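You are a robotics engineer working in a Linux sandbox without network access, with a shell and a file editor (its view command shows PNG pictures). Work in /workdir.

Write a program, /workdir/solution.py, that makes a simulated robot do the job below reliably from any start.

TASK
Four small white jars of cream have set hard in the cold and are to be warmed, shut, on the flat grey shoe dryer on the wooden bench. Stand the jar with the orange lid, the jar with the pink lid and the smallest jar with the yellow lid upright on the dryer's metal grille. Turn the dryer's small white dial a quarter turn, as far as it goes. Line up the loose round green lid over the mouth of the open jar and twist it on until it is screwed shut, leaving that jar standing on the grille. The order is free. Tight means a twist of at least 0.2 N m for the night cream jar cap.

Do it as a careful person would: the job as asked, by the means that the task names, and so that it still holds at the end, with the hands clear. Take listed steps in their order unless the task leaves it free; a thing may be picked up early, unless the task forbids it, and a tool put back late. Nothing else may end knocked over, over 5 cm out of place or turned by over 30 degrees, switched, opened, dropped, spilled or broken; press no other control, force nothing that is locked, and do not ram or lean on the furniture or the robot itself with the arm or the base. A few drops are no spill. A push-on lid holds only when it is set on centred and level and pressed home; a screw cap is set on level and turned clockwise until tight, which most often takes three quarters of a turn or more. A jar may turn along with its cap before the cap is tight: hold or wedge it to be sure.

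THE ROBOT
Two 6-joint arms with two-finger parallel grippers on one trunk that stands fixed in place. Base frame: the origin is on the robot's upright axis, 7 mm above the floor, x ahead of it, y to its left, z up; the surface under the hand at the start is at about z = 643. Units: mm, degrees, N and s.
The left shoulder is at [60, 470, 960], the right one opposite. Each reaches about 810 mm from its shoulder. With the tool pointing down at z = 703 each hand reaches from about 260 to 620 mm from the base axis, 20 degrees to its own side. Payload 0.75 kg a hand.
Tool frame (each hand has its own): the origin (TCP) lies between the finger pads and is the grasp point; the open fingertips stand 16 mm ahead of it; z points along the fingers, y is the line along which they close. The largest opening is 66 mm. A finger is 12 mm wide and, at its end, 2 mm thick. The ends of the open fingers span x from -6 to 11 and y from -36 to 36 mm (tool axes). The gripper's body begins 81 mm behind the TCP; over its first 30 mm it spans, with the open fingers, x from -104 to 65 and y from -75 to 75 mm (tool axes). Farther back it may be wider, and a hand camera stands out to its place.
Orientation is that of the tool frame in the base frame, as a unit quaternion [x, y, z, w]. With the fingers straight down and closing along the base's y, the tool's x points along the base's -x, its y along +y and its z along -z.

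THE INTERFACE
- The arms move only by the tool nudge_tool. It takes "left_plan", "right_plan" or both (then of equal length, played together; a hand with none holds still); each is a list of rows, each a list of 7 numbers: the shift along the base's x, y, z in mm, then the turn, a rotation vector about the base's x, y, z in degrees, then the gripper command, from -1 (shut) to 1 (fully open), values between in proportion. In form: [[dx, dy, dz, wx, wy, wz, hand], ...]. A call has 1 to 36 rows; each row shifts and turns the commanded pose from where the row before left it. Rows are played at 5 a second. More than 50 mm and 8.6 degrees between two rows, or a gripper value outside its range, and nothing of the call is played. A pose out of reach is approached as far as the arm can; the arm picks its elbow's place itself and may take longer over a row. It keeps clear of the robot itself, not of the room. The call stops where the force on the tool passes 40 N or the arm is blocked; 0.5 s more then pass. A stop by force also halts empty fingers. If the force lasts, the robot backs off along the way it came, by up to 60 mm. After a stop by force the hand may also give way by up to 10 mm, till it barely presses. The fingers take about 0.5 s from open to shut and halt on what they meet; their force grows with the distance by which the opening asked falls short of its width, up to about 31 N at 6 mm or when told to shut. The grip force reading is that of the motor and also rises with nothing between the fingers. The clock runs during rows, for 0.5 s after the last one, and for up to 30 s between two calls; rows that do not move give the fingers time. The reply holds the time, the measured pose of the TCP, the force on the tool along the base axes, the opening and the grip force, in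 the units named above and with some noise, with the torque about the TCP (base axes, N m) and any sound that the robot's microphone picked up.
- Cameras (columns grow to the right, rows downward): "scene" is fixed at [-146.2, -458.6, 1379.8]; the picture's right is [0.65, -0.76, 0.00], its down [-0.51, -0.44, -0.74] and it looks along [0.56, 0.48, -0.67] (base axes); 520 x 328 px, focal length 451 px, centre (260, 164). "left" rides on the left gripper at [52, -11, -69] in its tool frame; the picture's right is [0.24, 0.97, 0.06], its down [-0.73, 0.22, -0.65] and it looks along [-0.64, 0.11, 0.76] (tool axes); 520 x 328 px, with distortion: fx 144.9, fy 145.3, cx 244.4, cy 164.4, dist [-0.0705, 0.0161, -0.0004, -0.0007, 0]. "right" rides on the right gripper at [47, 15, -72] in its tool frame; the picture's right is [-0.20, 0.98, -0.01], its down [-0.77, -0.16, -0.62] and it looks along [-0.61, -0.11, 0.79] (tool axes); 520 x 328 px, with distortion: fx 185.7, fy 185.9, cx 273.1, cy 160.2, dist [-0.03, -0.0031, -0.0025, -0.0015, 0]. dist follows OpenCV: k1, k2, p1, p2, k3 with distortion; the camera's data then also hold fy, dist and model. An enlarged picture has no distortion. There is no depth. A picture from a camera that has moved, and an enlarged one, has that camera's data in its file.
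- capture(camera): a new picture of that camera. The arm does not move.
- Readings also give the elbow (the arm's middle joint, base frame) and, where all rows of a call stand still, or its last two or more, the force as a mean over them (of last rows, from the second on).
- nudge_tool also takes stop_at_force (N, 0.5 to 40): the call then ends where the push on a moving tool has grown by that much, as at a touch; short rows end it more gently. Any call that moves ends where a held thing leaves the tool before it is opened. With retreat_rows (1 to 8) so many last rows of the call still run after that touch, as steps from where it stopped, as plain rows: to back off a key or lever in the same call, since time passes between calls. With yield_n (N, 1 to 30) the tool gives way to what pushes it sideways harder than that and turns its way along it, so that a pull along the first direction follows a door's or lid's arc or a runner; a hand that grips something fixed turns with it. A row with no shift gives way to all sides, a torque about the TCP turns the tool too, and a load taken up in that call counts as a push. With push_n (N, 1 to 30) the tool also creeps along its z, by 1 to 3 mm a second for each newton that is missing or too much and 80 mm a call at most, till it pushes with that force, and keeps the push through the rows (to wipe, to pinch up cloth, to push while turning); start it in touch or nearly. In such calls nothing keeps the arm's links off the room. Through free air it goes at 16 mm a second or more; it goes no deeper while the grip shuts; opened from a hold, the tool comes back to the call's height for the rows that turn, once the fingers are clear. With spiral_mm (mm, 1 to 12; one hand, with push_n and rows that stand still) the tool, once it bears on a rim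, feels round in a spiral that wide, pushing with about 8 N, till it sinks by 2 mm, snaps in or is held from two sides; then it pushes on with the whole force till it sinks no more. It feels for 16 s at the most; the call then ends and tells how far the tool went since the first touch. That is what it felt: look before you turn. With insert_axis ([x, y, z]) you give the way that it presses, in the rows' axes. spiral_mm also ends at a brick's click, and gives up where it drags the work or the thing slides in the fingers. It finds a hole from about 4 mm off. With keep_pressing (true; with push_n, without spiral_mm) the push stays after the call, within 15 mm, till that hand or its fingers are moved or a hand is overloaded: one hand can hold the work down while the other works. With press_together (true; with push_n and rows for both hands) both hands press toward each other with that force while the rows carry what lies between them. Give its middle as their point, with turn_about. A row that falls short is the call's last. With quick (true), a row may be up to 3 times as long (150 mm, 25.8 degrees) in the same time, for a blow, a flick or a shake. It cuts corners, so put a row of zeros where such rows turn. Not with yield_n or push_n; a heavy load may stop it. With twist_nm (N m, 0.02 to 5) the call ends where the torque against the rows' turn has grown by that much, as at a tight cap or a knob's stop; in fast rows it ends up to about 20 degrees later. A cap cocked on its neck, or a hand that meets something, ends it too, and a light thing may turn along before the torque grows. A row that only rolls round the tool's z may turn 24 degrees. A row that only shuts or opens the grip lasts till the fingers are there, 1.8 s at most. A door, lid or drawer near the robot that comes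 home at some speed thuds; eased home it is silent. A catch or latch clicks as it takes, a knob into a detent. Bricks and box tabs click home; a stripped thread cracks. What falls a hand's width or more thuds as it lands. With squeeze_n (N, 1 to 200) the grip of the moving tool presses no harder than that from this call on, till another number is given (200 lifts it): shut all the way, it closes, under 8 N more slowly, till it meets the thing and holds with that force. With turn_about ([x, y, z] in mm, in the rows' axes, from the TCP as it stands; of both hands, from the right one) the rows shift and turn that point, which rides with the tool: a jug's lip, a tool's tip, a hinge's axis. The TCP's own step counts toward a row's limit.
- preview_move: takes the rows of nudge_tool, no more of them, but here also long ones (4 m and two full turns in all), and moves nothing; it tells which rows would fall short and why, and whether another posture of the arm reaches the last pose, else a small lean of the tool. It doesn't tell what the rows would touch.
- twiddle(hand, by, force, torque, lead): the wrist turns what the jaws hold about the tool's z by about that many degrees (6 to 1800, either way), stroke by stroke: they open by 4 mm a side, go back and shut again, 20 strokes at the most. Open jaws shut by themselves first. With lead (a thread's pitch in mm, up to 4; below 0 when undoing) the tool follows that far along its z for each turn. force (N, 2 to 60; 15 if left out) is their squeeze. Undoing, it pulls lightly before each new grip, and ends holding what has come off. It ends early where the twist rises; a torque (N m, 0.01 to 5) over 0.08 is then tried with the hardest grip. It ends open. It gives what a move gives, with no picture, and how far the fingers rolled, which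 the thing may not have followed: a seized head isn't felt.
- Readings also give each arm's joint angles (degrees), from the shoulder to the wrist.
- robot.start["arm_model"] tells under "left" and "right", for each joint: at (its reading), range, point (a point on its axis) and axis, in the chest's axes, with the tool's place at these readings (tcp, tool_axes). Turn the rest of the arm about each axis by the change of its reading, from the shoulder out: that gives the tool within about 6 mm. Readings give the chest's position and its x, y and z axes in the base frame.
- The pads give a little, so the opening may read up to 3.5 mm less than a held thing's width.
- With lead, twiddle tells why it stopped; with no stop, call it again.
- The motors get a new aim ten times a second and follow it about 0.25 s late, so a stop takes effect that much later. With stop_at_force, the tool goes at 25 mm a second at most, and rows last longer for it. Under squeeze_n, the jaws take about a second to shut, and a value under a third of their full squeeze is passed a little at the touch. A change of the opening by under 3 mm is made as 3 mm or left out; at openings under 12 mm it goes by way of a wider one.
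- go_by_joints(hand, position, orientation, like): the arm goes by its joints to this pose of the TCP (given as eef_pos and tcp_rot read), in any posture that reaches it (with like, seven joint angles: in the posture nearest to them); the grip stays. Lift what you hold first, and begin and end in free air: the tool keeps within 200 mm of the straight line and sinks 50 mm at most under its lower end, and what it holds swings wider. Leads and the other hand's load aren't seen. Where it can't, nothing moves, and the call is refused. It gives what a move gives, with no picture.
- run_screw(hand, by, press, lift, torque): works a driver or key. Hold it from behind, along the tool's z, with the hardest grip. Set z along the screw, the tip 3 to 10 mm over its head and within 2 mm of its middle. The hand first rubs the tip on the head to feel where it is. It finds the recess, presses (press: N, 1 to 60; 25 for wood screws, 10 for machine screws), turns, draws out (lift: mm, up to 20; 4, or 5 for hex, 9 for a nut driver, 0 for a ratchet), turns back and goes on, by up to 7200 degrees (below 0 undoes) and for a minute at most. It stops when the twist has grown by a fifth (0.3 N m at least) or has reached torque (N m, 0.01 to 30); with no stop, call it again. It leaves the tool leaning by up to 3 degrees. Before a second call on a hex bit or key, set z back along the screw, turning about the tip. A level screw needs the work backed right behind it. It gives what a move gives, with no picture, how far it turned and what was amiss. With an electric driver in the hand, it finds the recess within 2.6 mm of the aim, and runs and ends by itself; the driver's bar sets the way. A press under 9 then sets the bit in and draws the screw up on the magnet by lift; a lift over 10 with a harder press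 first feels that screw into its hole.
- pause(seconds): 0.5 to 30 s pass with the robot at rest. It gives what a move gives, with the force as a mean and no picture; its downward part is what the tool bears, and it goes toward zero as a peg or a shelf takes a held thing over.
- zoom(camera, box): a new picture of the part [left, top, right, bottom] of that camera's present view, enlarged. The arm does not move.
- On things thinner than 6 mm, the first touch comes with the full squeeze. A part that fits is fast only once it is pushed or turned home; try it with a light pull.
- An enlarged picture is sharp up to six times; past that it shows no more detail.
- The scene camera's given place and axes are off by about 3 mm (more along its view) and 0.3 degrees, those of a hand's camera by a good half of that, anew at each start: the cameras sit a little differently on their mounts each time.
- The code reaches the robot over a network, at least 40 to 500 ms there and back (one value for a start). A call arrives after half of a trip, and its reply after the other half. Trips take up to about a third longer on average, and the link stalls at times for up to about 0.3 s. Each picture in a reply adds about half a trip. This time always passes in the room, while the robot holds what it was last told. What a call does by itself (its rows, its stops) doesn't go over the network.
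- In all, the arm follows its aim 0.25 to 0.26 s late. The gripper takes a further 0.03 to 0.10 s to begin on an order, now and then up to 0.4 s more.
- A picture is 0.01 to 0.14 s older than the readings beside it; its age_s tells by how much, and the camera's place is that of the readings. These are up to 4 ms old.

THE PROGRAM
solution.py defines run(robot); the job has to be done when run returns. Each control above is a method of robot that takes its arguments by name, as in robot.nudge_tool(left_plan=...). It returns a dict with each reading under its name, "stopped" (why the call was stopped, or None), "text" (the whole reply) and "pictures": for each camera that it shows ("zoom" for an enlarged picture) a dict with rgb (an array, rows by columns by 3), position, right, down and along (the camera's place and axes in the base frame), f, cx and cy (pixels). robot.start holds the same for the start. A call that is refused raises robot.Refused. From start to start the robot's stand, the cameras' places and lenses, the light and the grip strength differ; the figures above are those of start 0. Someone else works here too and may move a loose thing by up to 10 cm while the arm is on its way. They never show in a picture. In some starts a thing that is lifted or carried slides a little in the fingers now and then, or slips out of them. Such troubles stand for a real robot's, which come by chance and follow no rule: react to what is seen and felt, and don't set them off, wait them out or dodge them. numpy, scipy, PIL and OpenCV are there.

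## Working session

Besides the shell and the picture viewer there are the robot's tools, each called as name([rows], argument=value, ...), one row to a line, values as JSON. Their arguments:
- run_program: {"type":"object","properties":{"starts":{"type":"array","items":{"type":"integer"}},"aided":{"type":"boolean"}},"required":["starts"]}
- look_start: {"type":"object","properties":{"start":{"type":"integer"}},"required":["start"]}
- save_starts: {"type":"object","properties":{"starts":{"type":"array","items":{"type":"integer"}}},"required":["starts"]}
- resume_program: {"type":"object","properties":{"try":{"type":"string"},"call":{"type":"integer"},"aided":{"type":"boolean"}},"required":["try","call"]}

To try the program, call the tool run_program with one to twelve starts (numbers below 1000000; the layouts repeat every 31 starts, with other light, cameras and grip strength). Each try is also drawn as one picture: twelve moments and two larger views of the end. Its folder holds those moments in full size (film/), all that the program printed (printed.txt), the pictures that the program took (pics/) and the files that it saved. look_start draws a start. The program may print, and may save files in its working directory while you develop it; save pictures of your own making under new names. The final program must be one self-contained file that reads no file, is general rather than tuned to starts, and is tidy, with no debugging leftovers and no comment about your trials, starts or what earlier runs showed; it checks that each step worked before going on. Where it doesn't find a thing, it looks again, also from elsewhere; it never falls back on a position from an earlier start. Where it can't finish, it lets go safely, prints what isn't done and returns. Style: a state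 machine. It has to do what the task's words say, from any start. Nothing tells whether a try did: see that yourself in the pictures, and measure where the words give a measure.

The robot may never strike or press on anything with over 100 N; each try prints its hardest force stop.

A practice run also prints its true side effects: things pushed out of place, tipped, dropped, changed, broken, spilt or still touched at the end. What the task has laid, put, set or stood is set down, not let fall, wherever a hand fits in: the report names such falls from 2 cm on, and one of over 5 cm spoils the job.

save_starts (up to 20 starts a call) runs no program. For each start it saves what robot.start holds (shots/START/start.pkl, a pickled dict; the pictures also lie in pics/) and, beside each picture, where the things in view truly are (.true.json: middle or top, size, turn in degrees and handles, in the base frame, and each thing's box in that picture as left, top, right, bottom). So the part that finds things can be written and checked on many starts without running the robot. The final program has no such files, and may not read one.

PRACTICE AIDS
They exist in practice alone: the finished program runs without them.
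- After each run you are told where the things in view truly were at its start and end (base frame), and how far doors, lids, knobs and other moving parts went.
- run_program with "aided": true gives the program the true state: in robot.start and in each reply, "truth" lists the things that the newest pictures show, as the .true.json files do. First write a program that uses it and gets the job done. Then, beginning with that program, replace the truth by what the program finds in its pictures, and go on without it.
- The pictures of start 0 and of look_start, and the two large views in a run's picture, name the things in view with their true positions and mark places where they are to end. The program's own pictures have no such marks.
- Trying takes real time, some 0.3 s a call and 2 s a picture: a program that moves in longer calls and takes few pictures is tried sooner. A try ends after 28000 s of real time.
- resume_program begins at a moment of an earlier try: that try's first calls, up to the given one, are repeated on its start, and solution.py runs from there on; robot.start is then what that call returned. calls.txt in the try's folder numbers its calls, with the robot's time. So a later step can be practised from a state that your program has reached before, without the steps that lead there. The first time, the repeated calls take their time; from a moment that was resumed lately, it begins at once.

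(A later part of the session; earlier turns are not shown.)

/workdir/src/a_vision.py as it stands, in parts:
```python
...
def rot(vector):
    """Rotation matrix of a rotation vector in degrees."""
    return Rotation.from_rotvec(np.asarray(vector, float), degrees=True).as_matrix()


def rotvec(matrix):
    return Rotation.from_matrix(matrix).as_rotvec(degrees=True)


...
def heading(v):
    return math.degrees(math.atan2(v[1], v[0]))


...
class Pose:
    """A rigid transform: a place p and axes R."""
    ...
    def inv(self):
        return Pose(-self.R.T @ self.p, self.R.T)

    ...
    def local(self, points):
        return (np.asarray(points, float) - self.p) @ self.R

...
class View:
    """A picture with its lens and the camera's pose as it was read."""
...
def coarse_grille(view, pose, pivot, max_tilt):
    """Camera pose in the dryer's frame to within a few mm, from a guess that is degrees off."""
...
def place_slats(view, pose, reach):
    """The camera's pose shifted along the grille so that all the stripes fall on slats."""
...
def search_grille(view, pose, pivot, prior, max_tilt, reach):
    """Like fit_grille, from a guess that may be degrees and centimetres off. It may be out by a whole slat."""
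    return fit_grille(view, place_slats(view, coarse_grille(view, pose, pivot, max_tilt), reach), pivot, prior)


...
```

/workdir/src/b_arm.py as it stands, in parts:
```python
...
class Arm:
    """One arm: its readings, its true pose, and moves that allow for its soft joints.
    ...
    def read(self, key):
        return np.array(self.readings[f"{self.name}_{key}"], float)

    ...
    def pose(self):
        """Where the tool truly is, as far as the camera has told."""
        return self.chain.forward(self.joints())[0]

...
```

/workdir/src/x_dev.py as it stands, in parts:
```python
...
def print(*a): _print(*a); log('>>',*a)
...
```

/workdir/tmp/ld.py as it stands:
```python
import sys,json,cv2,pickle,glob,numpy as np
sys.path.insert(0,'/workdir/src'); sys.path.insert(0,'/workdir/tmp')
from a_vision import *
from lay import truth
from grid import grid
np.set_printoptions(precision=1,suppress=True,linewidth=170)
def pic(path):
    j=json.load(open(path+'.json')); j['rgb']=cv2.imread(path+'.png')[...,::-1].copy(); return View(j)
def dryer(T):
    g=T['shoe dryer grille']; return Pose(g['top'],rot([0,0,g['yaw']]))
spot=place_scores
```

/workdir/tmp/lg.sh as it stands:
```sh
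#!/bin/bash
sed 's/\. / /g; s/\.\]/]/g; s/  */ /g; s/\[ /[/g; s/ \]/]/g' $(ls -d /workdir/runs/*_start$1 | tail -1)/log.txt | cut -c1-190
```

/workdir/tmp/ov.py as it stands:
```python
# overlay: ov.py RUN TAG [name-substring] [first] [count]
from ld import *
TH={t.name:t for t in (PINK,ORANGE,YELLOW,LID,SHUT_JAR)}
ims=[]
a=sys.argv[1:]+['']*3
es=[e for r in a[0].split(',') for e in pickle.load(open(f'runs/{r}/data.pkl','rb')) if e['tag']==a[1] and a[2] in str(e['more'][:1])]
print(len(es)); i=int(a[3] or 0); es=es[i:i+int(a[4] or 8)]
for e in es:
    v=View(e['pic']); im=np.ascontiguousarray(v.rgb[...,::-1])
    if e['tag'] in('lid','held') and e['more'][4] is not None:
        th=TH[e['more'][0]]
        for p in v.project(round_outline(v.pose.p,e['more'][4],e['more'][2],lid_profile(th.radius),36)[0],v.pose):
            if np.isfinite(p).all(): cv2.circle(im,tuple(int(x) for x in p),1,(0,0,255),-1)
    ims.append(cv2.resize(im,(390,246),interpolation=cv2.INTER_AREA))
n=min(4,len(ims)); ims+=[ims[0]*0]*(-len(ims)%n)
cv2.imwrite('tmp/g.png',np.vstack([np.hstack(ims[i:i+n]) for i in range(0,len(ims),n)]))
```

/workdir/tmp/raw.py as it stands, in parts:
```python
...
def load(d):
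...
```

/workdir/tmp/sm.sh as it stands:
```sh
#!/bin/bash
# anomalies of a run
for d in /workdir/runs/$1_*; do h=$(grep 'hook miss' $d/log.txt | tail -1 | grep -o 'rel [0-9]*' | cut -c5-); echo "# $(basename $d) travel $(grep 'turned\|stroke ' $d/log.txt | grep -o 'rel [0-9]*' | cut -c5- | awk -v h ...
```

run_program(starts=[190,191,192,193,194,195,196,197,198,199,215,217], aided=true)

```text
start 190: the program ran to its end; ended at 532 s after 327 calls; force stops 3, the hardest at 40 N; side effects: none; picture: runs/062_start190/film.png
truly, at the start (base frame, mm): chest rub jar middle [343.0, -392.0, 669.0], turned -166.0 degrees; shoe dryer grille top [476.0, -107.0, 694.0], turned -93.0 degrees; lip balm jar middle [432.0, -407.0, 658.0], turned -169.0 degrees; face cream jar middle [362.0, 90.0, 668.0], turned 160.0 degrees; shoe dryer dial middle [356.0, -286.0, 743.0], turned to 0.0 degrees (shut 0.0, open 90.0); night cream jar middle [385.0, -22.0, 721.0], turned 177.0 degrees; face cream jar cap middle [362.0, 90.0, 690.0], turned 160.0 degrees; chest rub jar cap middle [343.0, -392.0, 692.0], turned -166.0 degrees; lip balm jar cap middle [432.0, -407.0, 670.0], turned -169.0 degrees; shoe polisher switch middle [359.0, -571.0, 734.0], slid to -0.0 (shut 0.0, open 12.0); shoe dryer plug middle [684.0, -399.0, 844.0], turned -93.0 degrees; night cream jar cap middle [376.0, -192.0, 700.0], turned 177.0 degrees; shoe polisher middle [430.0, -675.0, 744.0], turned -93.0 degrees; shoe dryer middle [474.0, -142.0, 689.0], turned -93.0 degrees; shoe dryer cord middle [660.0, -382.0, 700.0]; polisher brush middle [426.0, -750.0, 779.0], turned to 0.0 degrees (shut 0.0, open 360.0)
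truly, at the end (base frame, mm): chest rub jar middle [445.0, -169.0, 719.0], turned 167.0 degrees; shoe dryer grille top [476.0, -107.0, 694.0], turned -93.0 degrees; lip balm jar middle [371.0, -121.0, 708.0], turned -121.0 degrees; face cream jar middle [495.0, -8.0, 718.0], turned -146.0 degrees; shoe dryer dial middle [356.0, -286.0, 743.0], turned to 90.0 degrees (shut 0.0, open 90.0); night cream jar middle [378.0, -25.0, 721.0], turned -23.0 degrees; shoe polisher switch middle [359.0, -571.0, 734.0], slid to -0.0 (shut 0.0, open 12.0); shoe polisher middle [430.0, -675.0, 744.0], turned -93.0 degrees; polisher brush middle [426.0, -750.0, 779.0], turned to 0.0 degrees (shut 0.0, open 360.0); chest rub jar cap middle [445.0, -169.0, 742.0], turned 167.0 degrees; shoe dryer plug middle [684.0, -399.0, 844.0], turned -93.0 degrees; night cream jar cap middle [378.0, -25.0, 745.0], turned -178.0 degrees; lip balm jar cap middle [371.0, -121.0, 720.0], turned -121.0 degrees
truly, parts that move: shoe dryer dial turns from 0 (shut) to 90 (open) degrees: 0 at the start, 0 to 90 on the way, 90 at the end; shoe polisher switch slides from 0 (shut) to 12 (open) mm: -0 at the start, -0 to -0 on the way, -0 at the end; polisher brush turns from 0 (shut) to 360 (open) degrees: 0 at the start, 0 to 0 on the way, 0 at the end
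a stroke ends early: stopped in row 4 (right hand): the force on the tool passed its limit at 40 N (the readings are from after the stop); the commanded pose is now the measured one
a stroke ends early: stopped in row 2 (right hand): the force on the tool passed its limit at 40 N (the readings are from after the stop); the commanded pose is now the measured one
a stroke ends early: stopped in row 3 (right hand): the force on the tool passed its limit at 40 N (the readings are from after the stop); the commanded pose is now the measured one
the lid takes a twist of 0.28 N m
the dial stands at 90 degrees

start 191: the program ran to its end; ended at 349 s after 213 calls; force stops 0; side effects: none; picture: runs/062_start191/film.png
truly, at the start (base frame, mm): chest rub jar middle [632.0, 297.0, 684.0], turned -129.0 degrees; shoe dryer grille top [511.0, 604.0, 708.0], turned -47.0 degrees; face cream jar middle [304.0, 670.0, 683.0], turned -146.0 degrees; shoe dryer dial middle [558.0, 394.0, 757.0], turned to 0.0 degrees (shut 0.0, open 90.0); night cream jar middle [387.0, 597.0, 735.0], turned -137.0 degrees; night cream jar cap middle [504.0, 474.0, 714.0], turned -137.0 degrees; face cream jar cap middle [304.0, 670.0, 705.0], turned -146.0 degrees; shoe dryer middle [535.0, 579.0, 703.0], turned -47.0 degrees; chest rub jar cap middle [632.0, 297.0, 707.0], turned -129.0 degrees
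truly, at the end (base frame, mm): chest rub jar middle [534.0, 543.0, 734.0], turned -124.0 degrees; shoe dryer grille top [511.0, 604.0, 708.0], turned -47.0 degrees; lip balm jar middle [522.0, 642.0, 723.0], turned 127.0 degrees; face cream jar middle [452.0, 687.0, 733.0], turned 114.0 degrees; shoe dryer dial middle [558.0, 394.0, 757.0], turned to 90.0 degrees (shut 0.0, open 90.0); night cream jar middle [376.0, 595.0, 735.0], turned 102.0 degrees; night cream jar cap middle [376.0, 595.0, 760.0], turned -38.0 degrees; chest rub jar cap middle [534.0, 543.0, 757.0], turned -124.0 degrees; face cream jar cap middle [452.0, 687.0, 755.0], turned 114.0 degrees; lip balm jar cap middle [522.0, 642.0, 735.0], turned 127.0 degrees; shoe dryer middle [535.0, 579.0, 703.0], turned -47.0 degrees
truly, parts that move: shoe dryer dial turns from 0 (shut) to 90 (open) degrees: 0 at the start, 0 to 90 on the way, 90 at the end; polisher brush turns from 0 (shut) to 360 (open) degrees: 0 at the start, 0 to 0 on the way, 0 at the end; shoe polisher switch slides from 0 (shut) to 12 (open) mm: -0 at the start, -0 to -0 on the way, -0 at the end
the lid takes a twist of 0.28 N m
the dial stands at 90 degrees

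start 192: the program ran to its end; ended at 299 s after 225 calls; force stops 0; side effects: none; picture: runs/062_start192/film.png
truly, at the start (base frame, mm): chest rub jar middle [273.0, -597.0, 680.0], turned 130.0 degrees; shoe dryer grille top [562.0, -433.0, 704.0], turned -129.0 degrees; lip balm jar middle [347.0, -658.0, 669.0], turned 132.0 degrees; face cream jar middle [599.0, -218.0, 679.0], turned 153.0 degrees; shoe dryer dial middle [361.0, -508.0, 754.0], turned to 0.0 degrees (shut 0.0, open 90.0); night cream jar middle [539.0, -311.0, 731.0], turned 141.0 degrees; night cream jar cap middle [432.0, -444.0, 711.0], turned 141.0 degrees; chest rub jar cap middle [273.0, -597.0, 703.0], turned 130.0 degrees; shoe dryer middle [540.0, -461.0, 699.0], turned -129.0 degrees; lip balm jar cap middle [347.0, -658.0, 681.0], turned 132.0 degrees; face cream jar cap middle [599.0, -218.0, 701.0], turned 153.0 degrees; shoe dryer plug middle [560.0, -791.0, 854.0], turned -129.0 degrees; shoe polisher middle [192.0, -867.0, 754.0], turned -129.0 degrees; shoe dryer cord middle [550.0, -764.0, 710.0]
truly, at the end (base frame, mm): chest rub jar middle [504.0, -464.0, 730.0], turned 162.0 degrees; shoe dryer grille top [562.0, -433.0, 704.0], turned -129.0 degrees; lip balm jar middle [596.0, -511.0, 719.0], turned 161.0 degrees; face cream jar middle [584.0, -398.0, 729.0], turned -74.0 degrees; shoe dryer dial middle [360.0, -508.0, 754.0], turned to 90.0 degrees (shut 0.0, open 90.0); night cream jar middle [544.0, -307.0, 731.0], turned 20.0 degrees; chest rub jar cap middle [504.0, -464.0, 753.0], turned 162.0 degrees; shoe polisher switch middle [195.0, -741.0, 744.0], slid to -0.0 (shut 0.0, open 12.0); night cream jar cap middle [544.0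, -307.0, 756.0], turned -139.0 degrees; face cream jar cap middle [584.0, -398.0, 751.0], turned -74.0 degrees; shoe dryer middle [540.0, -461.0, 699.0], turned -129.0 degrees; lip balm jar cap middle [596.0, -511.0, 731.0], turned 161.0 degrees; shoe dryer plug middle [560.0, -791.0, 854.0], turned -129.0 degrees; shoe polisher middle [192.0, -867.0, 754.0], turned -129.0 degrees
truly, parts that move: shoe dryer dial turns from 0 (shut) to 90 (open) degrees: 0 at the start, 0 to 90 on the way, 90 at the end; shoe polisher switch slides from 0 (shut) to 12 (open) mm: -0 at the start, -0 to -0 on the way, -0 at the end; polisher brush turns from 0 (shut) to 360 (open) degrees: 0 at the start, 0 to 0 on the way, 0 at the end
the lid takes a twist of 0.31 N m
the dial stands at 89 degrees

start 193: the program ran to its end; ended at 419 s after 303 calls; force stops 0; side effects: none; picture: runs/062_start193/film.png
truly, at the start (base frame, mm): chest rub jar middle [487.0, -513.0, 684.0], turned -179.0 degrees; shoe dryer grille top [624.0, -213.0, 709.0], turned -91.0 degrees; lip balm jar middle [609.0, -526.0, 673.0], turned -175.0 degrees; face cream jar middle [524.0, -18.0, 683.0], turned -165.0 degrees; shoe dryer dial middle [511.0, -396.0, 758.0], turned to 0.0 degrees (shut 0.0, open 90.0); night cream jar middle [530.0, -132.0, 736.0], turned 179.0 degrees; face cream jar cap middle [524.0, -18.0, 705.0], turned -165.0 degrees; night cream jar cap middle [528.0, -302.0, 715.0], turned 179.0 degrees; chest rub jar cap middle [487.0, -513.0, 707.0], turned -179.0 degrees; shoe dryer middle [624.0, -248.0, 704.0], turned -91.0 degrees; lip balm jar cap middle [609.0, -526.0, 685.0], turned -175.0 degrees
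truly, at the end (base frame, mm): chest rub jar middle [559.0, -252.0, 734.0], turned -149.0 degrees; shoe dryer grille top [624.0, -213.0, 709.0], turned -91.0 degrees; lip balm jar middle [638.0, -294.0, 723.0], turned -162.0 degrees; face cream jar middle [640.0, -192.0, 733.0], turned 174.0 degrees; shoe dryer dial middle [511.0, -396.0, 758.0], turned to 90.0 degrees (shut 0.0, open 90.0); night cream jar middle [540.0, -130.0, 736.0], turned 52.0 degrees; water heater thermostat middle [422.0, 611.0, 1104.0], turned to 180.0 degrees (shut 0.0, open 270.0); chest rub jar cap middle [559.0, -252.0, 757.0], turned -149.0 degrees
truly, parts that move: shoe dryer dial turns from 0 (shut) to 90 (open) degrees: 0 at the start, 0 to 90 on the way, 90 at the end; shoe polisher switch slides from 0 (shut) to 12 (open) mm: -0 at the start, -0 to -0 on the way, -0 at the end; water heater thermostat turns from 0 (shut) to 270 (open) degrees: 180 at the start, 180 to 180 on the way, 180 at the end
the lid takes a twist of 0.29 N m
the dial stands at 89 degrees

start 194: the program ran to its end; ended at 388 s after 272 calls; force stops 1, the hardest at 40 N; side effects: none; picture: runs/062_start194/film.png
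truly, at the start (base frame, mm): chest rub jar middle [320.0, -597.0, 682.0], turned 137.0 degrees; shoe dryer grille top [615.0, -439.0, 707.0], turned -130.0 degrees; face cream jar middle [656.0, -218.0, 681.0], turned 138.0 degrees; shoe dryer dial middle [412.0, -511.0, 756.0], turned to 0.0 degrees (shut 0.0, open 90.0); night cream jar middle [593.0, -316.0, 734.0], turned 140.0 degrees; chest rub jar cap middle [320.0, -597.0, 705.0], turned 137.0 degrees; night cream jar cap middle [484.0, -447.0, 713.0], turned 140.0 degrees; shoe polisher switch middle [244.0, -742.0, 747.0], slid to -0.0 (shut 0.0, open 12.0); lip balm jar cap middle [405.0, -664.0, 683.0], turned 156.0 degrees; shoe dryer middle [593.0, -466.0, 702.0], turned -130.0 degrees; face cream jar cap middle [656.0, -218.0, 703.0], turned 138.0 degrees
truly, at the end (base frame, mm): chest rub jar middle [560.0, -468.0, 732.0], turned 173.0 degrees; shoe dryer grille top [615.0, -439.0, 707.0], turned -130.0 degrees; lip balm jar middle [474.0, -447.0, 721.0], turned -152.0 degrees; face cream jar middle [667.0, -402.0, 731.0], turned 122.0 degrees; shoe dryer dial middle [412.0, -511.0, 756.0], turned to 90.0 degrees (shut 0.0, open 90.0); night cream jar middle [586.0, -312.0, 734.0], turned -33.0 degrees; lip balm jar cap middle [474.0, -447.0, 733.0], turned -152.0 degrees; chest rub jar cap middle [560.0, -468.0, 755.0], turned 173.0 degrees; shoe polisher switch middle [244.0, -742.0, 747.0], slid to -0.0 (shut 0.0, open 12.0); night cream jar cap middle [586.0, -312.0, 758.0], turned 173.0 degrees; shoe dryer middle [593.0, -466.0, 702.0], turned -130.0 degrees; shoe polisher middle [240.0, -868.0, 757.0], turned -130.0 degrees; face cream jar cap middle [667.0, -402.0, 753.0], turned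 122.0 degrees
truly, parts that move: shoe dryer dial turns from 0 (shut) to 90 (open) degrees: 0 at the start, 0 to 90 on the way, 90 at the end; shoe polisher switch slides from 0 (shut) to 12 (open) mm: -0 at the start, -0 to -0 on the way, -0 at the end; polisher brush turns from 0 (shut) to 360 (open) degrees: 0 at the start, 0 to 0 on the way, 0 at the end
a stroke ends early: stopped in row 5 (right hand): the force on the tool passed its limit at 40 N (the readings are from after the stop); the commanded pose is now the measured one
the lid takes a twist of 0.30 N m
the dial stands at 90 degrees

start 195: the program ran to its end; ended at 313 s after 226 calls; force stops 0; side effects: none; picture: runs/062_start195/film.png
truly, at the start (base frame, mm): chest rub jar middle [442.0, -549.0, 677.0], turned -175.0 degrees; shoe dryer grille top [575.0, -263.0, 702.0], turned -93.0 degrees; lip balm jar middle [535.0, -567.0, 666.0], turned 165.0 degrees; face cream jar middle [475.0, -62.0, 676.0], turned 174.0 degrees; shoe dryer dial middle [454.0, -441.0, 751.0], turned to 0.0 degrees (shut 0.0, open 90.0); night cream jar middle [485.0, -177.0, 729.0], turned 177.0 degrees; night cream jar cap middle [474.0, -347.0, 708.0], turned 177.0 degrees; face cream jar cap middle [475.0, -62.0, 699.0], turned 174.0 degrees; chest rub jar cap middle [442.0, -549.0, 701.0], turned -175.0 degrees; shoe dryer middle [572.0, -298.0, 697.0], turned -93.0 degrees; lip balm jar cap middle [535.0, -567.0, 679.0], turned 165.0 degrees
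truly, at the end (base frame, mm): chest rub jar middle [547.0, -321.0, 727.0], turned -93.0 degrees; lip balm jar middle [468.0, -276.0, 716.0], turned -177.0 degrees; face cream jar middle [572.0, -221.0, 726.0], turned 105.0 degrees; shoe dryer dial middle [453.0, -441.0, 751.0], turned to 90.0 degrees (shut 0.0, open 90.0); night cream jar middle [488.0, -169.0, 729.0], turned 53.0 degrees; lip balm jar cap middle [468.0, -276.0, 729.0], turned -177.0 degrees; chest rub jar cap middle [547.0, -321.0, 751.0], turned -93.0 degrees; night cream jar cap middle [488.0, -169.0, 754.0], turned -127.0 degrees; shoe dryer middle [572.0, -298.0, 697.0], turned -94.0 degrees; face cream jar cap middle [572.0, -221.0, 749.0], turned 105.0 degrees
truly, parts that move: shoe dryer dial turns from 0 (shut) to 90 (open) degrees: 0 at the start, 0 to 90 on the way, 90 at the end; shoe polisher switch slides from 0 (shut) to 12 (open) mm: -0 at the start, -0 to -0 on the way, -0 at the end
the lid takes a twist of 0.34 N m
the dial stands at 90 degrees

start 196: the program ran to its end; ended at 470 s after 388 calls; force stops 3, the hardest at 40 N; side effects: none; picture: runs/062_start196/film.png
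truly, at the start (base frame, mm): chest rub jar middle [516.0, -493.0, 680.0], turned 175.0 degrees; shoe dryer grille top [640.0, -179.0, 705.0], turned -88.0 degrees; lip balm jar middle [637.0, -491.0, 669.0], turned -169.0 degrees; face cream jar middle [516.0, 14.0, 679.0], turned -177.0 degrees; shoe dryer dial middle [535.0, -367.0, 754.0], turned to 0.0 degrees (shut 0.0, open 90.0); night cream jar middle [543.0, -102.0, 732.0], turned -178.0 degrees; night cream jar cap middle [548.0, -272.0, 711.0], turned -178.0 degrees; chest rub jar cap middle [516.0, -493.0, 703.0], turned 175.0 degrees; face cream jar cap middle [516.0, 14.0, 701.0], turned -177.0 degrees; shoe dryer middle [641.0, -214.0, 700.0], turned -88.0 degrees; lip balm jar cap middle [637.0, -491.0, 681.0], turned -169.0 degrees; shoe polisher switch middle [561.0, -652.0, 745.0], slid to -0.0 (shut 0.0, open 12.0)
truly, at the end (base frame, mm): chest rub jar middle [558.0, -240.0, 730.0], turned -157.0 degrees; lip balm jar middle [659.0, -258.0, 719.0], turned -148.0 degrees; face cream jar middle [637.0, -157.0, 729.0], turned 141.0 degrees; shoe dryer dial middle [534.0, -367.0, 754.0], turned to 90.0 degrees (shut 0.0, open 90.0); night cream jar middle [535.0, -100.0, 732.0], turned -9.0 degrees; chest rub jar cap middle [558.0, -240.0, 753.0], turned -157.0 degrees
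truly, parts that move: shoe dryer dial turns from 0 (shut) to 90 (open) degrees: 0 at the start, 0 to 90 on the way, 90 at the end; shoe polisher switch slides from 0 (shut) to 12 (open) mm: -0 at the start, -0 to -0 on the way, -0 at the end; polisher brush turns from 0 (shut) to 360 (open) degrees: 0 at the start, 0 to 0 on the way, 0 at the end
a stroke ends early: stopped in row 5 (right hand): the force on the tool passed its limit at 40 N (the readings are from after the stop); the commanded pose is now the measured one
a stroke ends early: stopped in row 5 (right hand): the force on the tool passed its limit at 40 N (the readings are from after the stop); the commanded pose is now the measured one
a stroke ends early: stopped in row 5 (right hand): the force on the tool passed its limit at 40 N (the readings are from after the stop); the commanded pose is now the measured one
the lid takes a twist of 0.25 N m
the dial stands at 90 degrees

start 197: the program ran to its end; ended at 440 s after 306 calls; force stops 0; side effects: none; picture: runs/062_start197/film.png
truly, at the start (base frame, mm): shoe dryer grille top [651.0, -234.0, 705.0], turned -89.0 degrees; face cream jar middle [533.0, -39.0, 679.0], turned -174.0 degrees; shoe dryer dial middle [544.0, -421.0, 754.0], turned to 0.0 degrees (shut 0.0, open 90.0); night cream jar middle [555.0, -156.0, 732.0], turned -179.0 degrees; face cream jar cap middle [533.0, -39.0, 701.0], turned -174.0 degrees; night cream jar cap middle [558.0, -326.0, 711.0], turned -179.0 degrees
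truly, at the end (base frame, mm): chest rub jar middle [567.0, -316.0, 730.0], turned -127.0 degrees; shoe dryer grille top [651.0, -234.0, 705.0], turned -89.0 degrees; lip balm jar middle [627.0, -234.0, 719.0], turned -147.0 degrees; face cream jar middle [668.0, -315.0, 729.0], turned 124.0 degrees; shoe dryer dial middle [544.0, -421.0, 754.0], turned to 90.0 degrees (shut 0.0, open 90.0); night cream jar middle [566.0, -154.0, 732.0], turned 56.0 degrees; chest rub jar cap middle [567.0, -316.0, 753.0], turned -127.0 degrees; shoe polisher switch middle [567.0, -705.0, 745.0], slid to -0.0 (shut 0.0, open 12.0)
truly, parts that move: shoe dryer dial turns from 0 (shut) to 90 (open) degrees: 0 at the start, 0 to 90 on the way, 90 at the end; shoe polisher switch slides from 0 (shut) to 12 (open) mm: -0 at the start, -0 to -0 on the way, -0 at the end; polisher brush turns from 0 (shut) to 360 (open) degrees: -0 at the start, -0 to -0 on the way, -0 at the end; water heater thermostat turns from 0 (shut) to 270 (open) degrees: 180 at the start, 180 to 180 on the way, 180 at the end
the lid takes a twist of 0.28 N m
the dial stands at 90 degrees

start 198: the program ran to its end; ended at 383 s after 262 calls; force stops 1, the hardest at 40 N; side effects: none; picture: runs/062_start198/film.png
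truly, at the start (base frame, mm): chest rub jar middle [300.0, -523.0, 682.0], turned 126.0 degrees; shoe dryer grille top [575.0, -371.0, 706.0], turned -129.0 degrees; lip balm jar middle [385.0, -593.0, 671.0], turned 132.0 degrees; face cream jar middle [617.0, -156.0, 681.0], turned 137.0 degrees; shoe dryer dial middle [373.0, -445.0, 755.0], turned to 0.0 degrees (shut 0.0, open 90.0); night cream jar middle [552.0, -249.0, 733.0], turned 141.0 degrees; night cream jar cap middle [444.0, -381.0, 712.0], turned 141.0 degrees; chest rub jar cap middle [300.0, -523.0, 705.0], turned 126.0 degrees; shoe dryer middle [553.0, -398.0, 701.0], turned -129.0 degrees; lip balm jar cap middle [385.0, -593.0, 683.0], turned 132.0 degrees; face cream jar cap middle [617.0, -156.0, 703.0], turned 137.0 degrees; shoe polisher switch middle [207.0, -677.0, 746.0], slid to -0.0 (shut 0.0, open 12.0)
truly, at the end (base frame, mm): chest rub jar middle [520.0, -401.0, 732.0], turned 88.0 degrees; shoe dryer grille top [575.0, -371.0, 706.0], turned -129.0 degrees; lip balm jar middle [595.0, -464.0, 721.0], turned 175.0 degrees; face cream jar middle [626.0, -333.0, 731.0], turned 131.0 degrees; shoe dryer dial middle [373.0, -445.0, 755.0], turned to 90.0 degrees (shut 0.0, open 90.0); night cream jar middle [558.0, -248.0, 733.0], turned -7.0 degrees; chest rub jar cap middle [520.0, -401.0, 755.0], turned 88.0 degrees; night cream jar cap middle [558.0, -248.0, 758.0], turned -161.0 degrees; shoe dryer middle [553.0, -398.0, 701.0], turned -129.0 degrees; face cream jar cap middle [626.0, -333.0, 753.0], turned 131.0 degrees; lip balm jar cap middle [595.0, -464.0, 733.0], turned 175.0 degrees
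truly, parts that move: shoe dryer dial turns from 0 (shut) to 90 (open) degrees: 0 at the start, 0 to 90 on the way, 90 at the end; shoe polisher switch slides from 0 (shut) to 12 (open) mm: -0 at the start, -0 to -0 on the way, -0 at the end
a stroke ends early: stopped in row 5 (right hand): the force on the tool passed its limit at 40 N (the readings are from after the stop); the commanded pose is now the measured one
the lid takes a twist of 0.28 N m
the dial stands at 90 degrees

start 199: the program ran to its end; ended at 403 s after 330 calls; force stops 0; side effects: none; picture: runs/062_start199/film.png
truly, at the start (base frame, mm): chest rub jar middle [606.0, 418.0, 681.0], turned -137.0 degrees; shoe dryer grille top [458.0, 699.0, 706.0], turned -40.0 degrees; lip balm jar middle [681.0, 490.0, 670.0], turned -120.0 degrees; face cream jar middle [236.0, 742.0, 680.0], turned -129.0 degrees; shoe dryer dial middle [527.0, 495.0, 755.0], turned to 0.0 degrees (shut 0.0, open 90.0); night cream jar middle [336.0, 679.0, 733.0], turned -130.0 degrees; night cream jar cap middle [465.0, 568.0, 712.0], turned -130.0 degrees; chest rub jar cap middle [606.0, 418.0, 704.0], turned -137.0 degrees; shoe dryer middle [485.0, 676.0, 701.0], turned -40.0 degrees; lip balm jar cap middle [681.0, 490.0, 682.0], turned -120.0 degrees; face cream jar cap middle [236.0, 742.0, 702.0], turned -129.0 degrees
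truly, at the end (base frame, mm): chest rub jar middle [487.0, 641.0, 731.0], turned -116.0 degrees; shoe dryer grille top [458.0, 699.0, 706.0], turned -40.0 degrees; lip balm jar middle [539.0, 730.0, 720.0], turned -103.0 degrees; face cream jar middle [422.0, 748.0, 730.0], turned 142.0 degrees; shoe dryer dial middle [527.0, 495.0, 755.0], turned to 90.0 degrees (shut 0.0, open 90.0); night cream jar middle [329.0, 675.0, 733.0], turned 131.0 degrees; night cream jar cap middle [329.0, 675.0, 758.0], turned -12.0 degrees; chest rub jar cap middle [487.0, 641.0, 754.0], turned -116.0 degrees; face cream jar cap middle [422.0, 748.0, 752.0], turned 142.0 degrees; shoe dryer middle [485.0, 676.0, 701.0], turned -40.0 degrees; lip balm jar cap middle [539.0, 730.0, 732.0], turned -103.0 degrees
truly, parts that move: shoe dryer dial turns from 0 (shut) to 90 (open) degrees: 0 at the start, 0 to 90 on the way, 90 at the end; shoe polisher switch slides from 0 (shut) to 12 (open) mm: -0 at the start, -0 to -0 on the way, -0 at the end; polisher brush turns from 0 (shut) to 360 (open) degrees: 0 at the start, 0 to 0 on the way, 0 at the end
SET_LID: the open jar is not where it was
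the lid takes a twist of 0.30 N m
the dial stands at 90 degrees

start 215: the program ran to its end; ended at 448 s after 279 calls; force stops 0; side effects: none; picture: runs/062_start215/film.png
truly, at the start (base frame, mm): chest rub jar middle [351.0, -446.0, 667.0], turned 161.0 degrees; shoe dryer grille top [466.0, -143.0, 692.0], turned -90.0 degrees; lip balm jar middle [459.0, -430.0, 656.0], turned -161.0 degrees; face cream jar middle [363.0, 46.0, 666.0], turned 166.0 degrees; shoe dryer dial middle [357.0, -329.0, 741.0], turned to 0.0 degrees (shut 0.0, open 90.0); night cream jar middle [370.0, -64.0, 719.0], turned -180.0 degrees; face cream jar cap middle [363.0, 46.0, 688.0], turned 166.0 degrees; chest rub jar cap middle [351.0, -446.0, 690.0], turned 161.0 degrees; night cream jar cap middle [371.0, -234.0, 698.0], turned -180.0 degrees; lip balm jar cap middle [459.0, -430.0, 668.0], turned -161.0 degrees; shoe polisher switch middle [378.0, -614.0, 732.0], slid to -0.0 (shut 0.0, open 12.0); shoe dryer middle [466.0, -178.0, 687.0], turned -90.0 degrees; shoe dryer plug middle [691.0, -421.0, 842.0], turned -90.0 degrees; shoe polisher middle [455.0, -713.0, 742.0], turned -90.0 degrees; rubber duck middle [618.0, 43.0, 679.0], turned -180.0 degrees; shoe dryer cord middle [666.0, -406.0, 698.0]
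truly, at the end (base frame, mm): chest rub jar middle [441.0, -201.0, 717.0], turned -159.0 degrees; shoe dryer grille top [465.0, -143.0, 692.0], turned -90.0 degrees; lip balm jar middle [544.0, -221.0, 706.0], turned 160.0 degrees; face cream jar middle [480.0, -44.0, 716.0], turned -161.0 degrees; shoe dryer dial middle [357.0, -329.0, 741.0], turned to 90.0 degrees (shut 0.0, open 90.0); night cream jar middle [367.0, -51.0, 719.0], turned 64.0 degrees; polisher brush middle [456.0, -787.0, 777.0], turned to 0.0 degrees (shut 0.0, open 360.0); shoe polisher middle [455.0, -713.0, 742.0], turned -90.0 degrees; shoe polisher plug middle [694.0, -811.0, 842.0], turned -90.0 degrees; shoe dryer plug middle [691.0, -421.0, 842.0], turned -90.0 degrees; shoe polisher cord middle [642.0, -761.0, 683.0]; shoe dryer cord middle [666.0, -406.0, 698.0]
truly, parts that move: shoe dryer dial turns from 0 (shut) to 90 (open) degrees: 0 at the start, 0 to 90 on the way, 90 at the end; shoe polisher switch slides from 0 (shut) to 12 (open) mm: -0 at the start, -0 to -0 on the way, -0 at the end; polisher brush turns from 0 (shut) to 360 (open) degrees: 0 at the start, 0 to 0 on the way, 0 at the end
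the lid takes a twist of 0.31 N m
TAKE_JAR: the hand's camera does not make out the fingers and the grille
the dial stands at 89 degrees

start 217: the program ran to its end; ended at 472 s after 322 calls; force stops 0; side effects: none; picture: runs/062_start217/film.png
truly, at the start (base frame, mm): chest rub jar middle [382.0, -360.0, 668.0], turned -165.0 degrees; shoe dryer grille top [492.0, -51.0, 693.0], turned -85.0 degrees; lip balm jar middle [501.0, -360.0, 657.0], turned -158.0 degrees; face cream jar middle [363.0, 136.0, 667.0], turned -175.0 degrees; shoe dryer dial middle [398.0, -245.0, 742.0], turned to 0.0 degrees (shut 0.0, open 90.0); night cream jar middle [390.0, 20.0, 720.0], turned -175.0 degrees; chest rub jar cap middle [382.0, -360.0, 691.0], turned -165.0 degrees; lip balm jar cap middle [501.0, -360.0, 669.0], turned -158.0 degrees; shoe polisher switch middle [441.0, -527.0, 733.0], slid to -0.0 (shut 0.0, open 12.0); shoe dryer plug middle [738.0, -311.0, 843.0], turned -85.0 degrees; night cream jar cap middle [405.0, -149.0, 699.0], turned -175.0 degrees; face cream jar cap middle [363.0, 136.0, 689.0], turned -175.0 degrees; shoe polisher middle [526.0, -620.0, 743.0], turned -85.0 degrees; shoe dryer middle [495.0, -86.0, 688.0], turned -85.0 degrees; shoe dryer cord middle [712.0, -298.0, 699.0]; polisher brush middle [532.0, -695.0, 778.0], turned to 0.0 degrees (shut 0.0, open 360.0)
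truly, at the end (base frame, mm): chest rub jar middle [474.0, -110.0, 718.0], turned 167.0 degrees; shoe dryer grille top [492.0, -51.0, 693.0], turned -85.0 degrees; lip balm jar middle [397.0, -159.0, 707.0], turned -99.0 degrees; face cream jar middle [497.0, 48.0, 717.0], turned -111.0 degrees; shoe dryer dial middle [398.0, -245.0, 742.0], turned to 90.0 degrees (shut 0.0, open 90.0); night cream jar middle [399.0, 22.0, 720.0], turned 59.0 degrees; lip balm jar cap middle [397.0, -159.0, 719.0], turned -99.0 degrees; chest rub jar cap middle [474.0, -110.0, 741.0], turned 167.0 degrees; night cream jar cap middle [399.0, 22.0, 745.0], turned -110.0 degrees
truly, parts that move: shoe dryer dial turns from 0 (shut) to 90 (open) degrees: 0 at the start, 0 to 90 on the way, 90 at the end; shoe polisher switch slides from 0 (shut) to 12 (open) mm: -0 at the start, -0 to -0 on the way, -0 at the end; polisher brush turns from 0 (shut) to 360 (open) degrees: 0 at the start, 0 to 0 on the way, 0 at the end
the lid takes a twist of 0.29 N m
the dial stands at 90 degrees
```

```bash
cd /workdir; bash tmp/sm.sh 062 70 10; for s in 190 196; do grep -h "stroke " runs/062_start$s/log.txt | grep -v early; done; bash tmp/lg.sh 215 | grep -B8 -A8 "does not make out" | cut -c1-120; python3 tmp/ov.py 062_start215 mount
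```

```text
# 062_start190 travel 230 258 259 259 260 260  insp 0.91 0.86 0.93 0.92 
 STOP call 109 stopped in row 4 (right hand): the force on the tool pa
 STOP call 129 stopped in row 2 (right hand): the force on the tool pa
 STOP call 156 stopped in row 3 (right hand): the force on the tool pa
# 062_start191 travel 206 258 259  insp 0.86 0.90 0.63 0.95 
# 062_start192 travel 235 261 260  insp 0.96 0.93 0.99 0.88 
# 062_start193 travel 214 259 260  insp 0.96 0.94 0.98 0.97 
# 062_start194 travel 236 260 260 260 260  insp 0.80 0.99 0.87 0.94 
 STOP call 106 stopped in row 5 (right hand): the force on the tool pa
# 062_start195 travel 228 260 261  insp 0.91 0.98 0.90 0.93 
# 062_start196 travel 224 235 243 255 258 259 259  insp 0.99 0.97 0.88 0.91 
 MOVED night cream jar [ -4. -105. 61.] to [-11. -97. 28.] tilt 0 call
 STOP call 122 stopped in row 5 (right hand): the force on the tool pa
 STOP call 140 stopped in row 5 (right hand): the force on the tool pa
 STOP call 164 stopped in row 5 (right hand): the force on the tool pa
# 062_start197 travel 209 257 256  insp 0.65 0.98 0.83 0.53 
 MOVED night cream jar [ -0. -101. 64.] to [ -7. -92. 29.] tilt 0 call
# 062_start198 travel 226 254 257 259  insp 0.90 0.93 0.85 0.96 
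 STOP call 81 stopped in row 5 (right hand): the force on the tool pas
# 062_start199 travel 201 258 260  insp 0.04 0.03 0.03 0.05 
>> SET_LID: the open jar is not where it was
# 062_start215 travel 210 259 259  insp 0.95 0.77 0.90 0.82 
>> TAKE_JAR: the hand's camera does not make out the fingers and the g
# 062_start217 travel 207 257 259  insp 0.94 0.90 0.98 0.87 
  stroke 0.04 0.20 0.35 0.33 0.30 0.25 jar [-87. -94.] cap [-87. -94.  51.] t0 rel 153
  stroke 0.32 jar [-84. -94.] cap [-84. -94.  51.] t0 rel 154
  stroke 0.36 jar [-82. -93.] cap [-82. -93.  51.] t0 rel 154
  stroke 0.30 0.27 0.32 0.32 jar [-78. -99.] cap [-78. -99.  51.] t0 rel 155
  stroke 0.28 0.32 0.27 0.26 0.27 0.21 jar [ -77. -102.] cap [ -77. -102.   51.] t0 rel 155
  stroke  jar [-16. -92.] cap [-16. -92.  52.] t0 rel 111
  stroke  jar [-16. -94.] cap [-16. -94.  52.] t0 rel 119
  stroke 0.07 jar [-12. -97.] cap [-12. -97.  51.] t0 rel 131
  stroke 0.33 0.29 0.26 0.14 jar [ -13. -102.] cap [ -13. -102.   51.] t0 rel 134
  stroke 0.23 0.18 0.27 0.32 0.11 jar [ -14. -105.] cap [ -14. -105.   51.] t0 rel 135
  stroke 0.26 0.37 0.20 0.24 0.16 0.30 jar [ -11. -106.] cap [ -11. -106.   51.] t0 rel 135
 measure yellow [78 76.9 33.2] err [-0 -1.1 1]
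== CHECK_JAR call 183 t 288.6 cpu 9
== TAKE_JAR call 183 t 288.6 cpu 9
 plan left [-182 -102 -13] lean 32 q [47 53 91 62 26 -103] gap 18.0
 plan left [-119 -59 94] lean 16 q [56 52 61 -0 50 -0] gap 18.0
 plan left [-95 -131 94] lean 16 q [66 51 64 -12 53 43] gap 21.0
 plan left [-131 -70 94] lean 16 q [53 51 64 12 53 -43] gap 22.0
 plan left [-95 -131 94] lean 16 q [66 51 64 -12 53 43] gap 21.0
>> TAKE_JAR: the hand's camera does not make out the fingers and the grille
== RECOVER call 212 t 332.5 cpu 13
== CHECK_JAR call 214 t 337.5 cpu 13
== TAKE_JAR call 214 t 337.5 cpu 13
 plan left [-182 -102 -13] lean 32 q [47 53 91 62 26 -103] gap 18.0
 plan left [-119 -59 94] lean 16 q [56 52 61 -0 50 -0] gap 18.0
 plan left [-95 -131 94] lean 16 q [66 51 64 -12 53 43] gap 21.0
 plan left [-131 -70 94] lean 16 q [53 51 64 12 53 -43] gap 22.0
 agree 1.44 [-10.3 -14.2 4]
0Traceback (most recent call last):
  File "/workdir/tmp/ov.py", line 15, in <module>
    n=min(4,len(ims)); ims+=[ims[0]*0]*(-len(ims)%n)
                             ~~~^^^
IndexError: list index out of range
```

View /workdir/tmp/g.png

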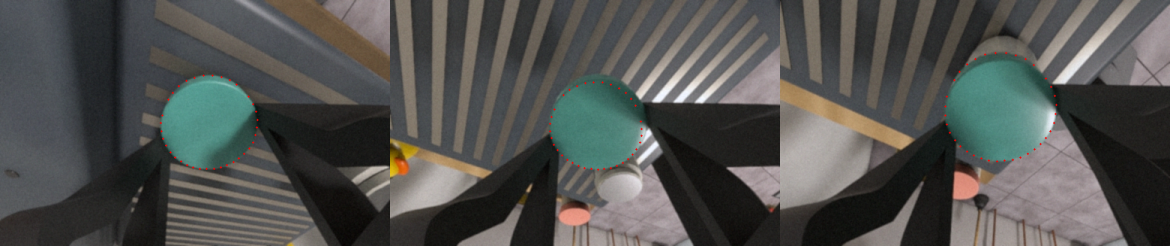

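```bash
cd /workdir; ls runs/062_start215/pics | grep "left.png" | tr '\n' ' '; bash tmp/lg.sh 199 | grep -B8 -A14 "not where it was" | cut -c1-120;  bash tmp/lg.sh 199 | sed -n '/INSPECT/,$p' | grep -v correct | head -12; python3 - <<'E'
from PIL import Image
import glob,pickle
W=Image.new('RGB',(1560,656))
for i,f in enumerate(sorted(glob.glob('runs/062_start215/pics/*_left.png'))[1:4]): W.paste(Image.open(f),(520*i,0))
W.paste(Image.open(sorted(glob.glob('runs/062_start215/pics/*_left.png'))[7]),(0,328))
D=[x for x in pickle.load(open('runs/062_start199/data.pkl','rb')) if x['tag']=='note']
W.paste(Image.fromarray(D[0]['pic']['rgb']),(520,328)); W.paste(Image.fromarray(D[-1]['pic']['rgb']),(1040,328))
W.save('tmp/g.png')
E
```

```text
000_left.png 229_left.png 237_left.png 242_left.png 249_left.png 258_left.png 265_left.png 272_left.png 275_left.png 290_left.png  measure green [89.6 -95.5 12] err [0 0.3 -0.2]
 measure green [89.6 -95.3 11.8] err [0 0.6 -0.4]
 shut 54.8 grip 32.7
 load [3.6 -0.2 5.6] [-0.3 0 -57] w 54.8 z 28.8 err [0.6 0 -0.4]
== SET_LID call 43 t 40.1 cpu 4
 plan left [30 -57 88] lean 0 q [-24 29 103 2 48 144] gap 64.0
 correct [0.2 -0.1 0.3] [-0.5 0.2 -0.1]
 measure open [-80.6 -95.9 54.2] err [0 -2.2 0.2]
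>> SET_LID: the open jar is not where it was
== RECOVER call 48 t 47.2 cpu 4
 load [1.1 0.6 6.5] [-4.3 0.9 -56.8] w 54.8 z 83.4 err [-1.8 -2.1 -0.8]
 plan left [91 -95 28] lean 4 q [-14 35 108 -0 33 3] gap 11.0
 correct [-0 0.5 -0.3] [0.4 -0 0.2]
 load [3.7 0.2 5.5] [-0 -0 -57] w 54.8 z 36.5 err [0.5 -0.4 0.2]
 measure green [89.2 -96 12.6] err [0.4 0.5 0.4]
== FREE_LID call 60 t 62.2 cpu 5
== BRING_NEAR call 60 t 62.2 cpu 5
== TAKE_LID call 60 t 62.2 cpu 5
 plan left [92 -94 26] lean 0 q [-15 37 104 2 39 -9] gap 10.0
 correct [0.1 -0.3 -0.3] [0 -0.1 -0.1]
 measure green [89.3 -96 12.2] err [0.5 0.5 -0]
 measure green [89.4 -96 11.9] err [0.6 0.5 -0.4]
 shut 54.6 grip 33.1
== INSPECT call 283 t 356.2 cpu 26
 noted greenJ[-82 -103]e2 orange[60 -26]e0 yellow[41 75]e2 pink[-59 13]e1
 inspect orange 0.04
 inspect yellow 0.03
 inspect greenJ 0.03
 inspect pink 0.05
== CHECK_JAR call 287 t 360.5 cpu 26
 plan left [-81 -100 74] lean 0 q [-38 21 122 2 37 1] gap 58.0
 measure greenJ [-82.1 -103.3 57.9] err [1.2 -2 -0.3]
 measure greenJ [-82.3 -103.2 57.4] err [1.1 -1.9 -0.9]
== CHECK_JAR call 296 t 369.6 cpu 27
 plan left [62 -23 71] lean 0 q [-23 37 91 2 51 1] gap 55.0
```

View /workdir/tmp/g.png

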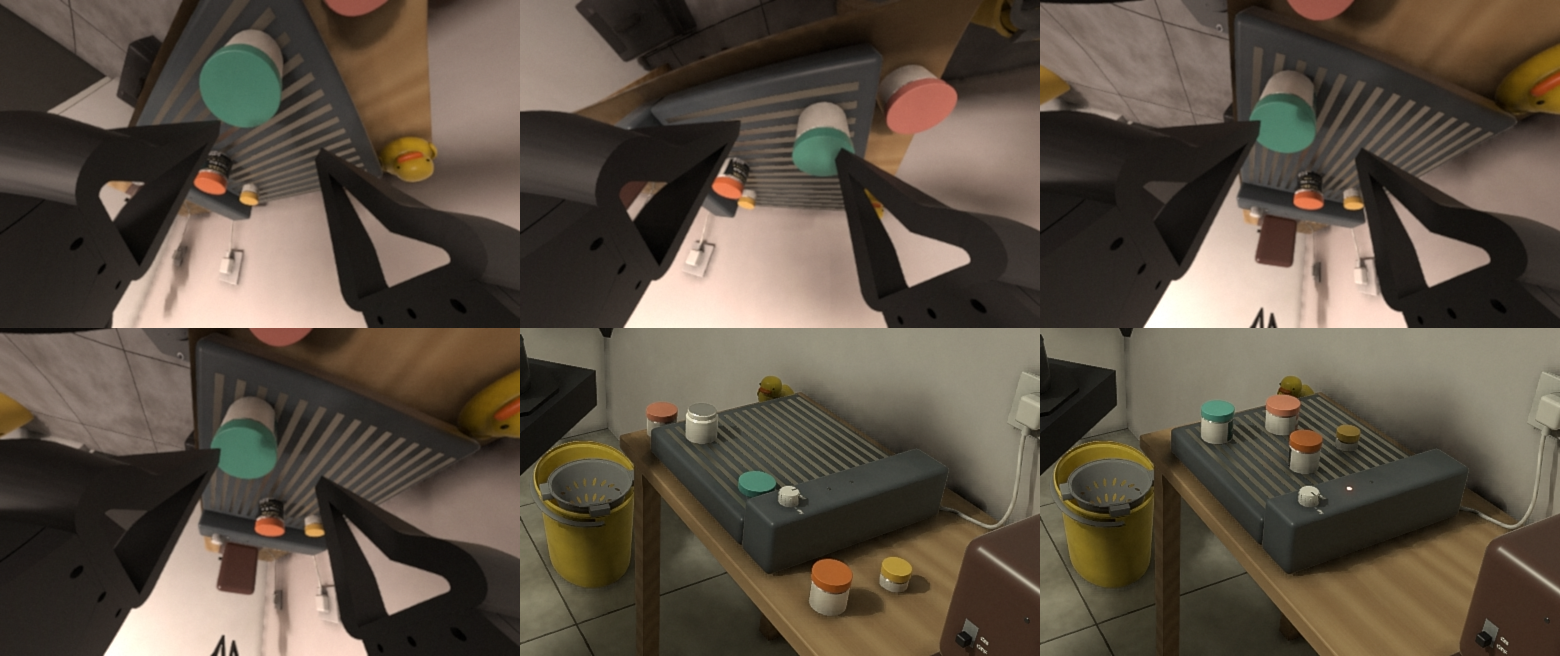

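```bash
cd /workdir; bash tmp/lg.sh 199 | head -14; cat > tmp/p4.py <<'E'
import sys,glob,pickle,re,os,json,numpy as np
src=''.join(open(f'/workdir/src/{n}.py').read() for n in('a_vision','b_arm','c_job')); exec(src)
np.set_printoptions(precision=1,suppress=True,linewidth=200)
def pic(path):
    j=json.load(open(path+'.json')); j['rgb']=cv2.imread(path+'.png')[...,::-1].copy(); return View(j)
def snap(d,i=-1):
    S=pickle.load(open(d+'/snap.pkl','rb')); return S,pickle.loads(S[[k for k in S if isinstance(k,tuple)][i]])
if __name__=='__main__':
    d='runs/062_start215'; S,z=snap(d); D=Pose(*z['dryer']); arm=Arm(None,'left',dict(S['start'])); mount=Pose(*z['arms'][0]['mount'])
    for f in sorted(glob.glob(d+'/pics/*_left.png'))[1:8]:
        v=pic(f[:-4]); hand=D.inv()@v.pose@arm.read_mount.inv()
        c=coarse_grille(v,hand@mount,hand.p,8.0); p=place_slats(v,c,40.)
        fit=search_grille(v,hand@mount,hand.p,np.array([20.]*3+[4.]*3),8.,40.)
        print(f[-12:],'coarse',rotvec(c.R@(hand@mount).R.T),(p@mount.inv()).p-hand.p,fit and (fit[1:],(fit[0]@mount.inv()).p-hand.p,rotvec(fit[0].R@(hand@mount).R.T)))
    d='runs/062_start199'; S,z=snap(d); D=Pose(*z['dryer']); g=S['truth0']['shoe dryer grille']; T=Pose(g['top'],rot([0,0,g['yaw']]))
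    print('dryer err',T.local(D.p),heading(D.R[:,0])-g['yaw'],rotvec(z['se'][1]))
E
python3 tmp/p4.py
```

```text
== SURVEY call 0 t 0 cpu 1
 noted orange[327 -120]e33 yellow[339 -15]e33 pink[-156 -114]e41 green[126 -99]e36 open[-45 -96]e35
== FREE_LID call 9 t 7.6 cpu 1
== BRING_NEAR call 9 t 7.6 cpu 1
 plan left [-13 -60 110] lean 0 q [-32 20 110 -0 49 -0] gap 41.0
 agree -1.21 [-21.6 11 7.5]
 correct [-21.6 11 7.5] [1.2 1.1 -2.6]
 plan left [127 -99 29] lean 8 q [-13 37 104 13 35 -60] gap 11.0
 correct [-2.1 -0 0.2] [-0 0 0.1]
 measure green [89.4 -95.7 12.4] err [-0.1 0.1 0.2]
 plan left [92 -93 28] lean 0 q [-15 37 103 2 40 -9] gap 12.0
 correct [0.6 -0.2 -0.2] [0.1 0.1 -0]
 measure green [89.7 -95.7 12.1] err [0.2 0.1 -0.1]
 measure green [90.2 -95.8 11.8] err [0.6 0 -0.4]
229_left.png coarse [ 2.7 -5.3 -0.9] [40.  10.  -4.5] ((np.int64(187), np.int64(1)), array([25. ,  7.1,  4.3]), array([ 1.1, -3.8,  0.6]))
237_left.png coarse [ 1.7 -4.7 -0.9] [20.   6.  -4.6] ((np.int64(165), np.int64(3)), array([17.4,  3.3,  4.4]), array([ 0.2, -4.2,  0.1]))
242_left.png coarse [ 2.7 -4.7  0. ] [ 36.  -10.   -2.3] ((np.int64(197), np.int64(1)), array([ 42.1, -10.7,   3.9]), array([ 1.4, -3.6,  1. ]))
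249_left.png coarse [ 1.7 -4.7 -0.9] [20.   6.  -4.6] ((np.int64(167), np.int64(3)), array([17.5,  3.1,  4.6]), array([ 0.1, -4.2,  0. ]))
258_left.png coarse [ 2.7 -5.3 -0.9] [40.  10.  -4.5] ((np.int64(190), np.int64(1)), array([24.6,  7.4,  4.4]), array([ 1.1, -3.8,  0.6]))
265_left.png coarse [ 1.7 -4.7 -0.9] [14.   6.  -4.6] ((np.int64(162), np.int64(3)), array([17.1,  3.4,  4.1]), array([ 0.2, -4.2, -0. ]))
272_left.png coarse [ 2.7 -5.7 -0.9] [26.  -8.  -4.5] ((np.int64(182), np.int64(16)), array([ 14.1, -10.4,   4. ]), array([ 1.3, -3.7,  1. ]))
dryer err [-25.1  -2.5   8.3] -0.26905218723258173 [ 0.1 -0.1 -0. ]
```

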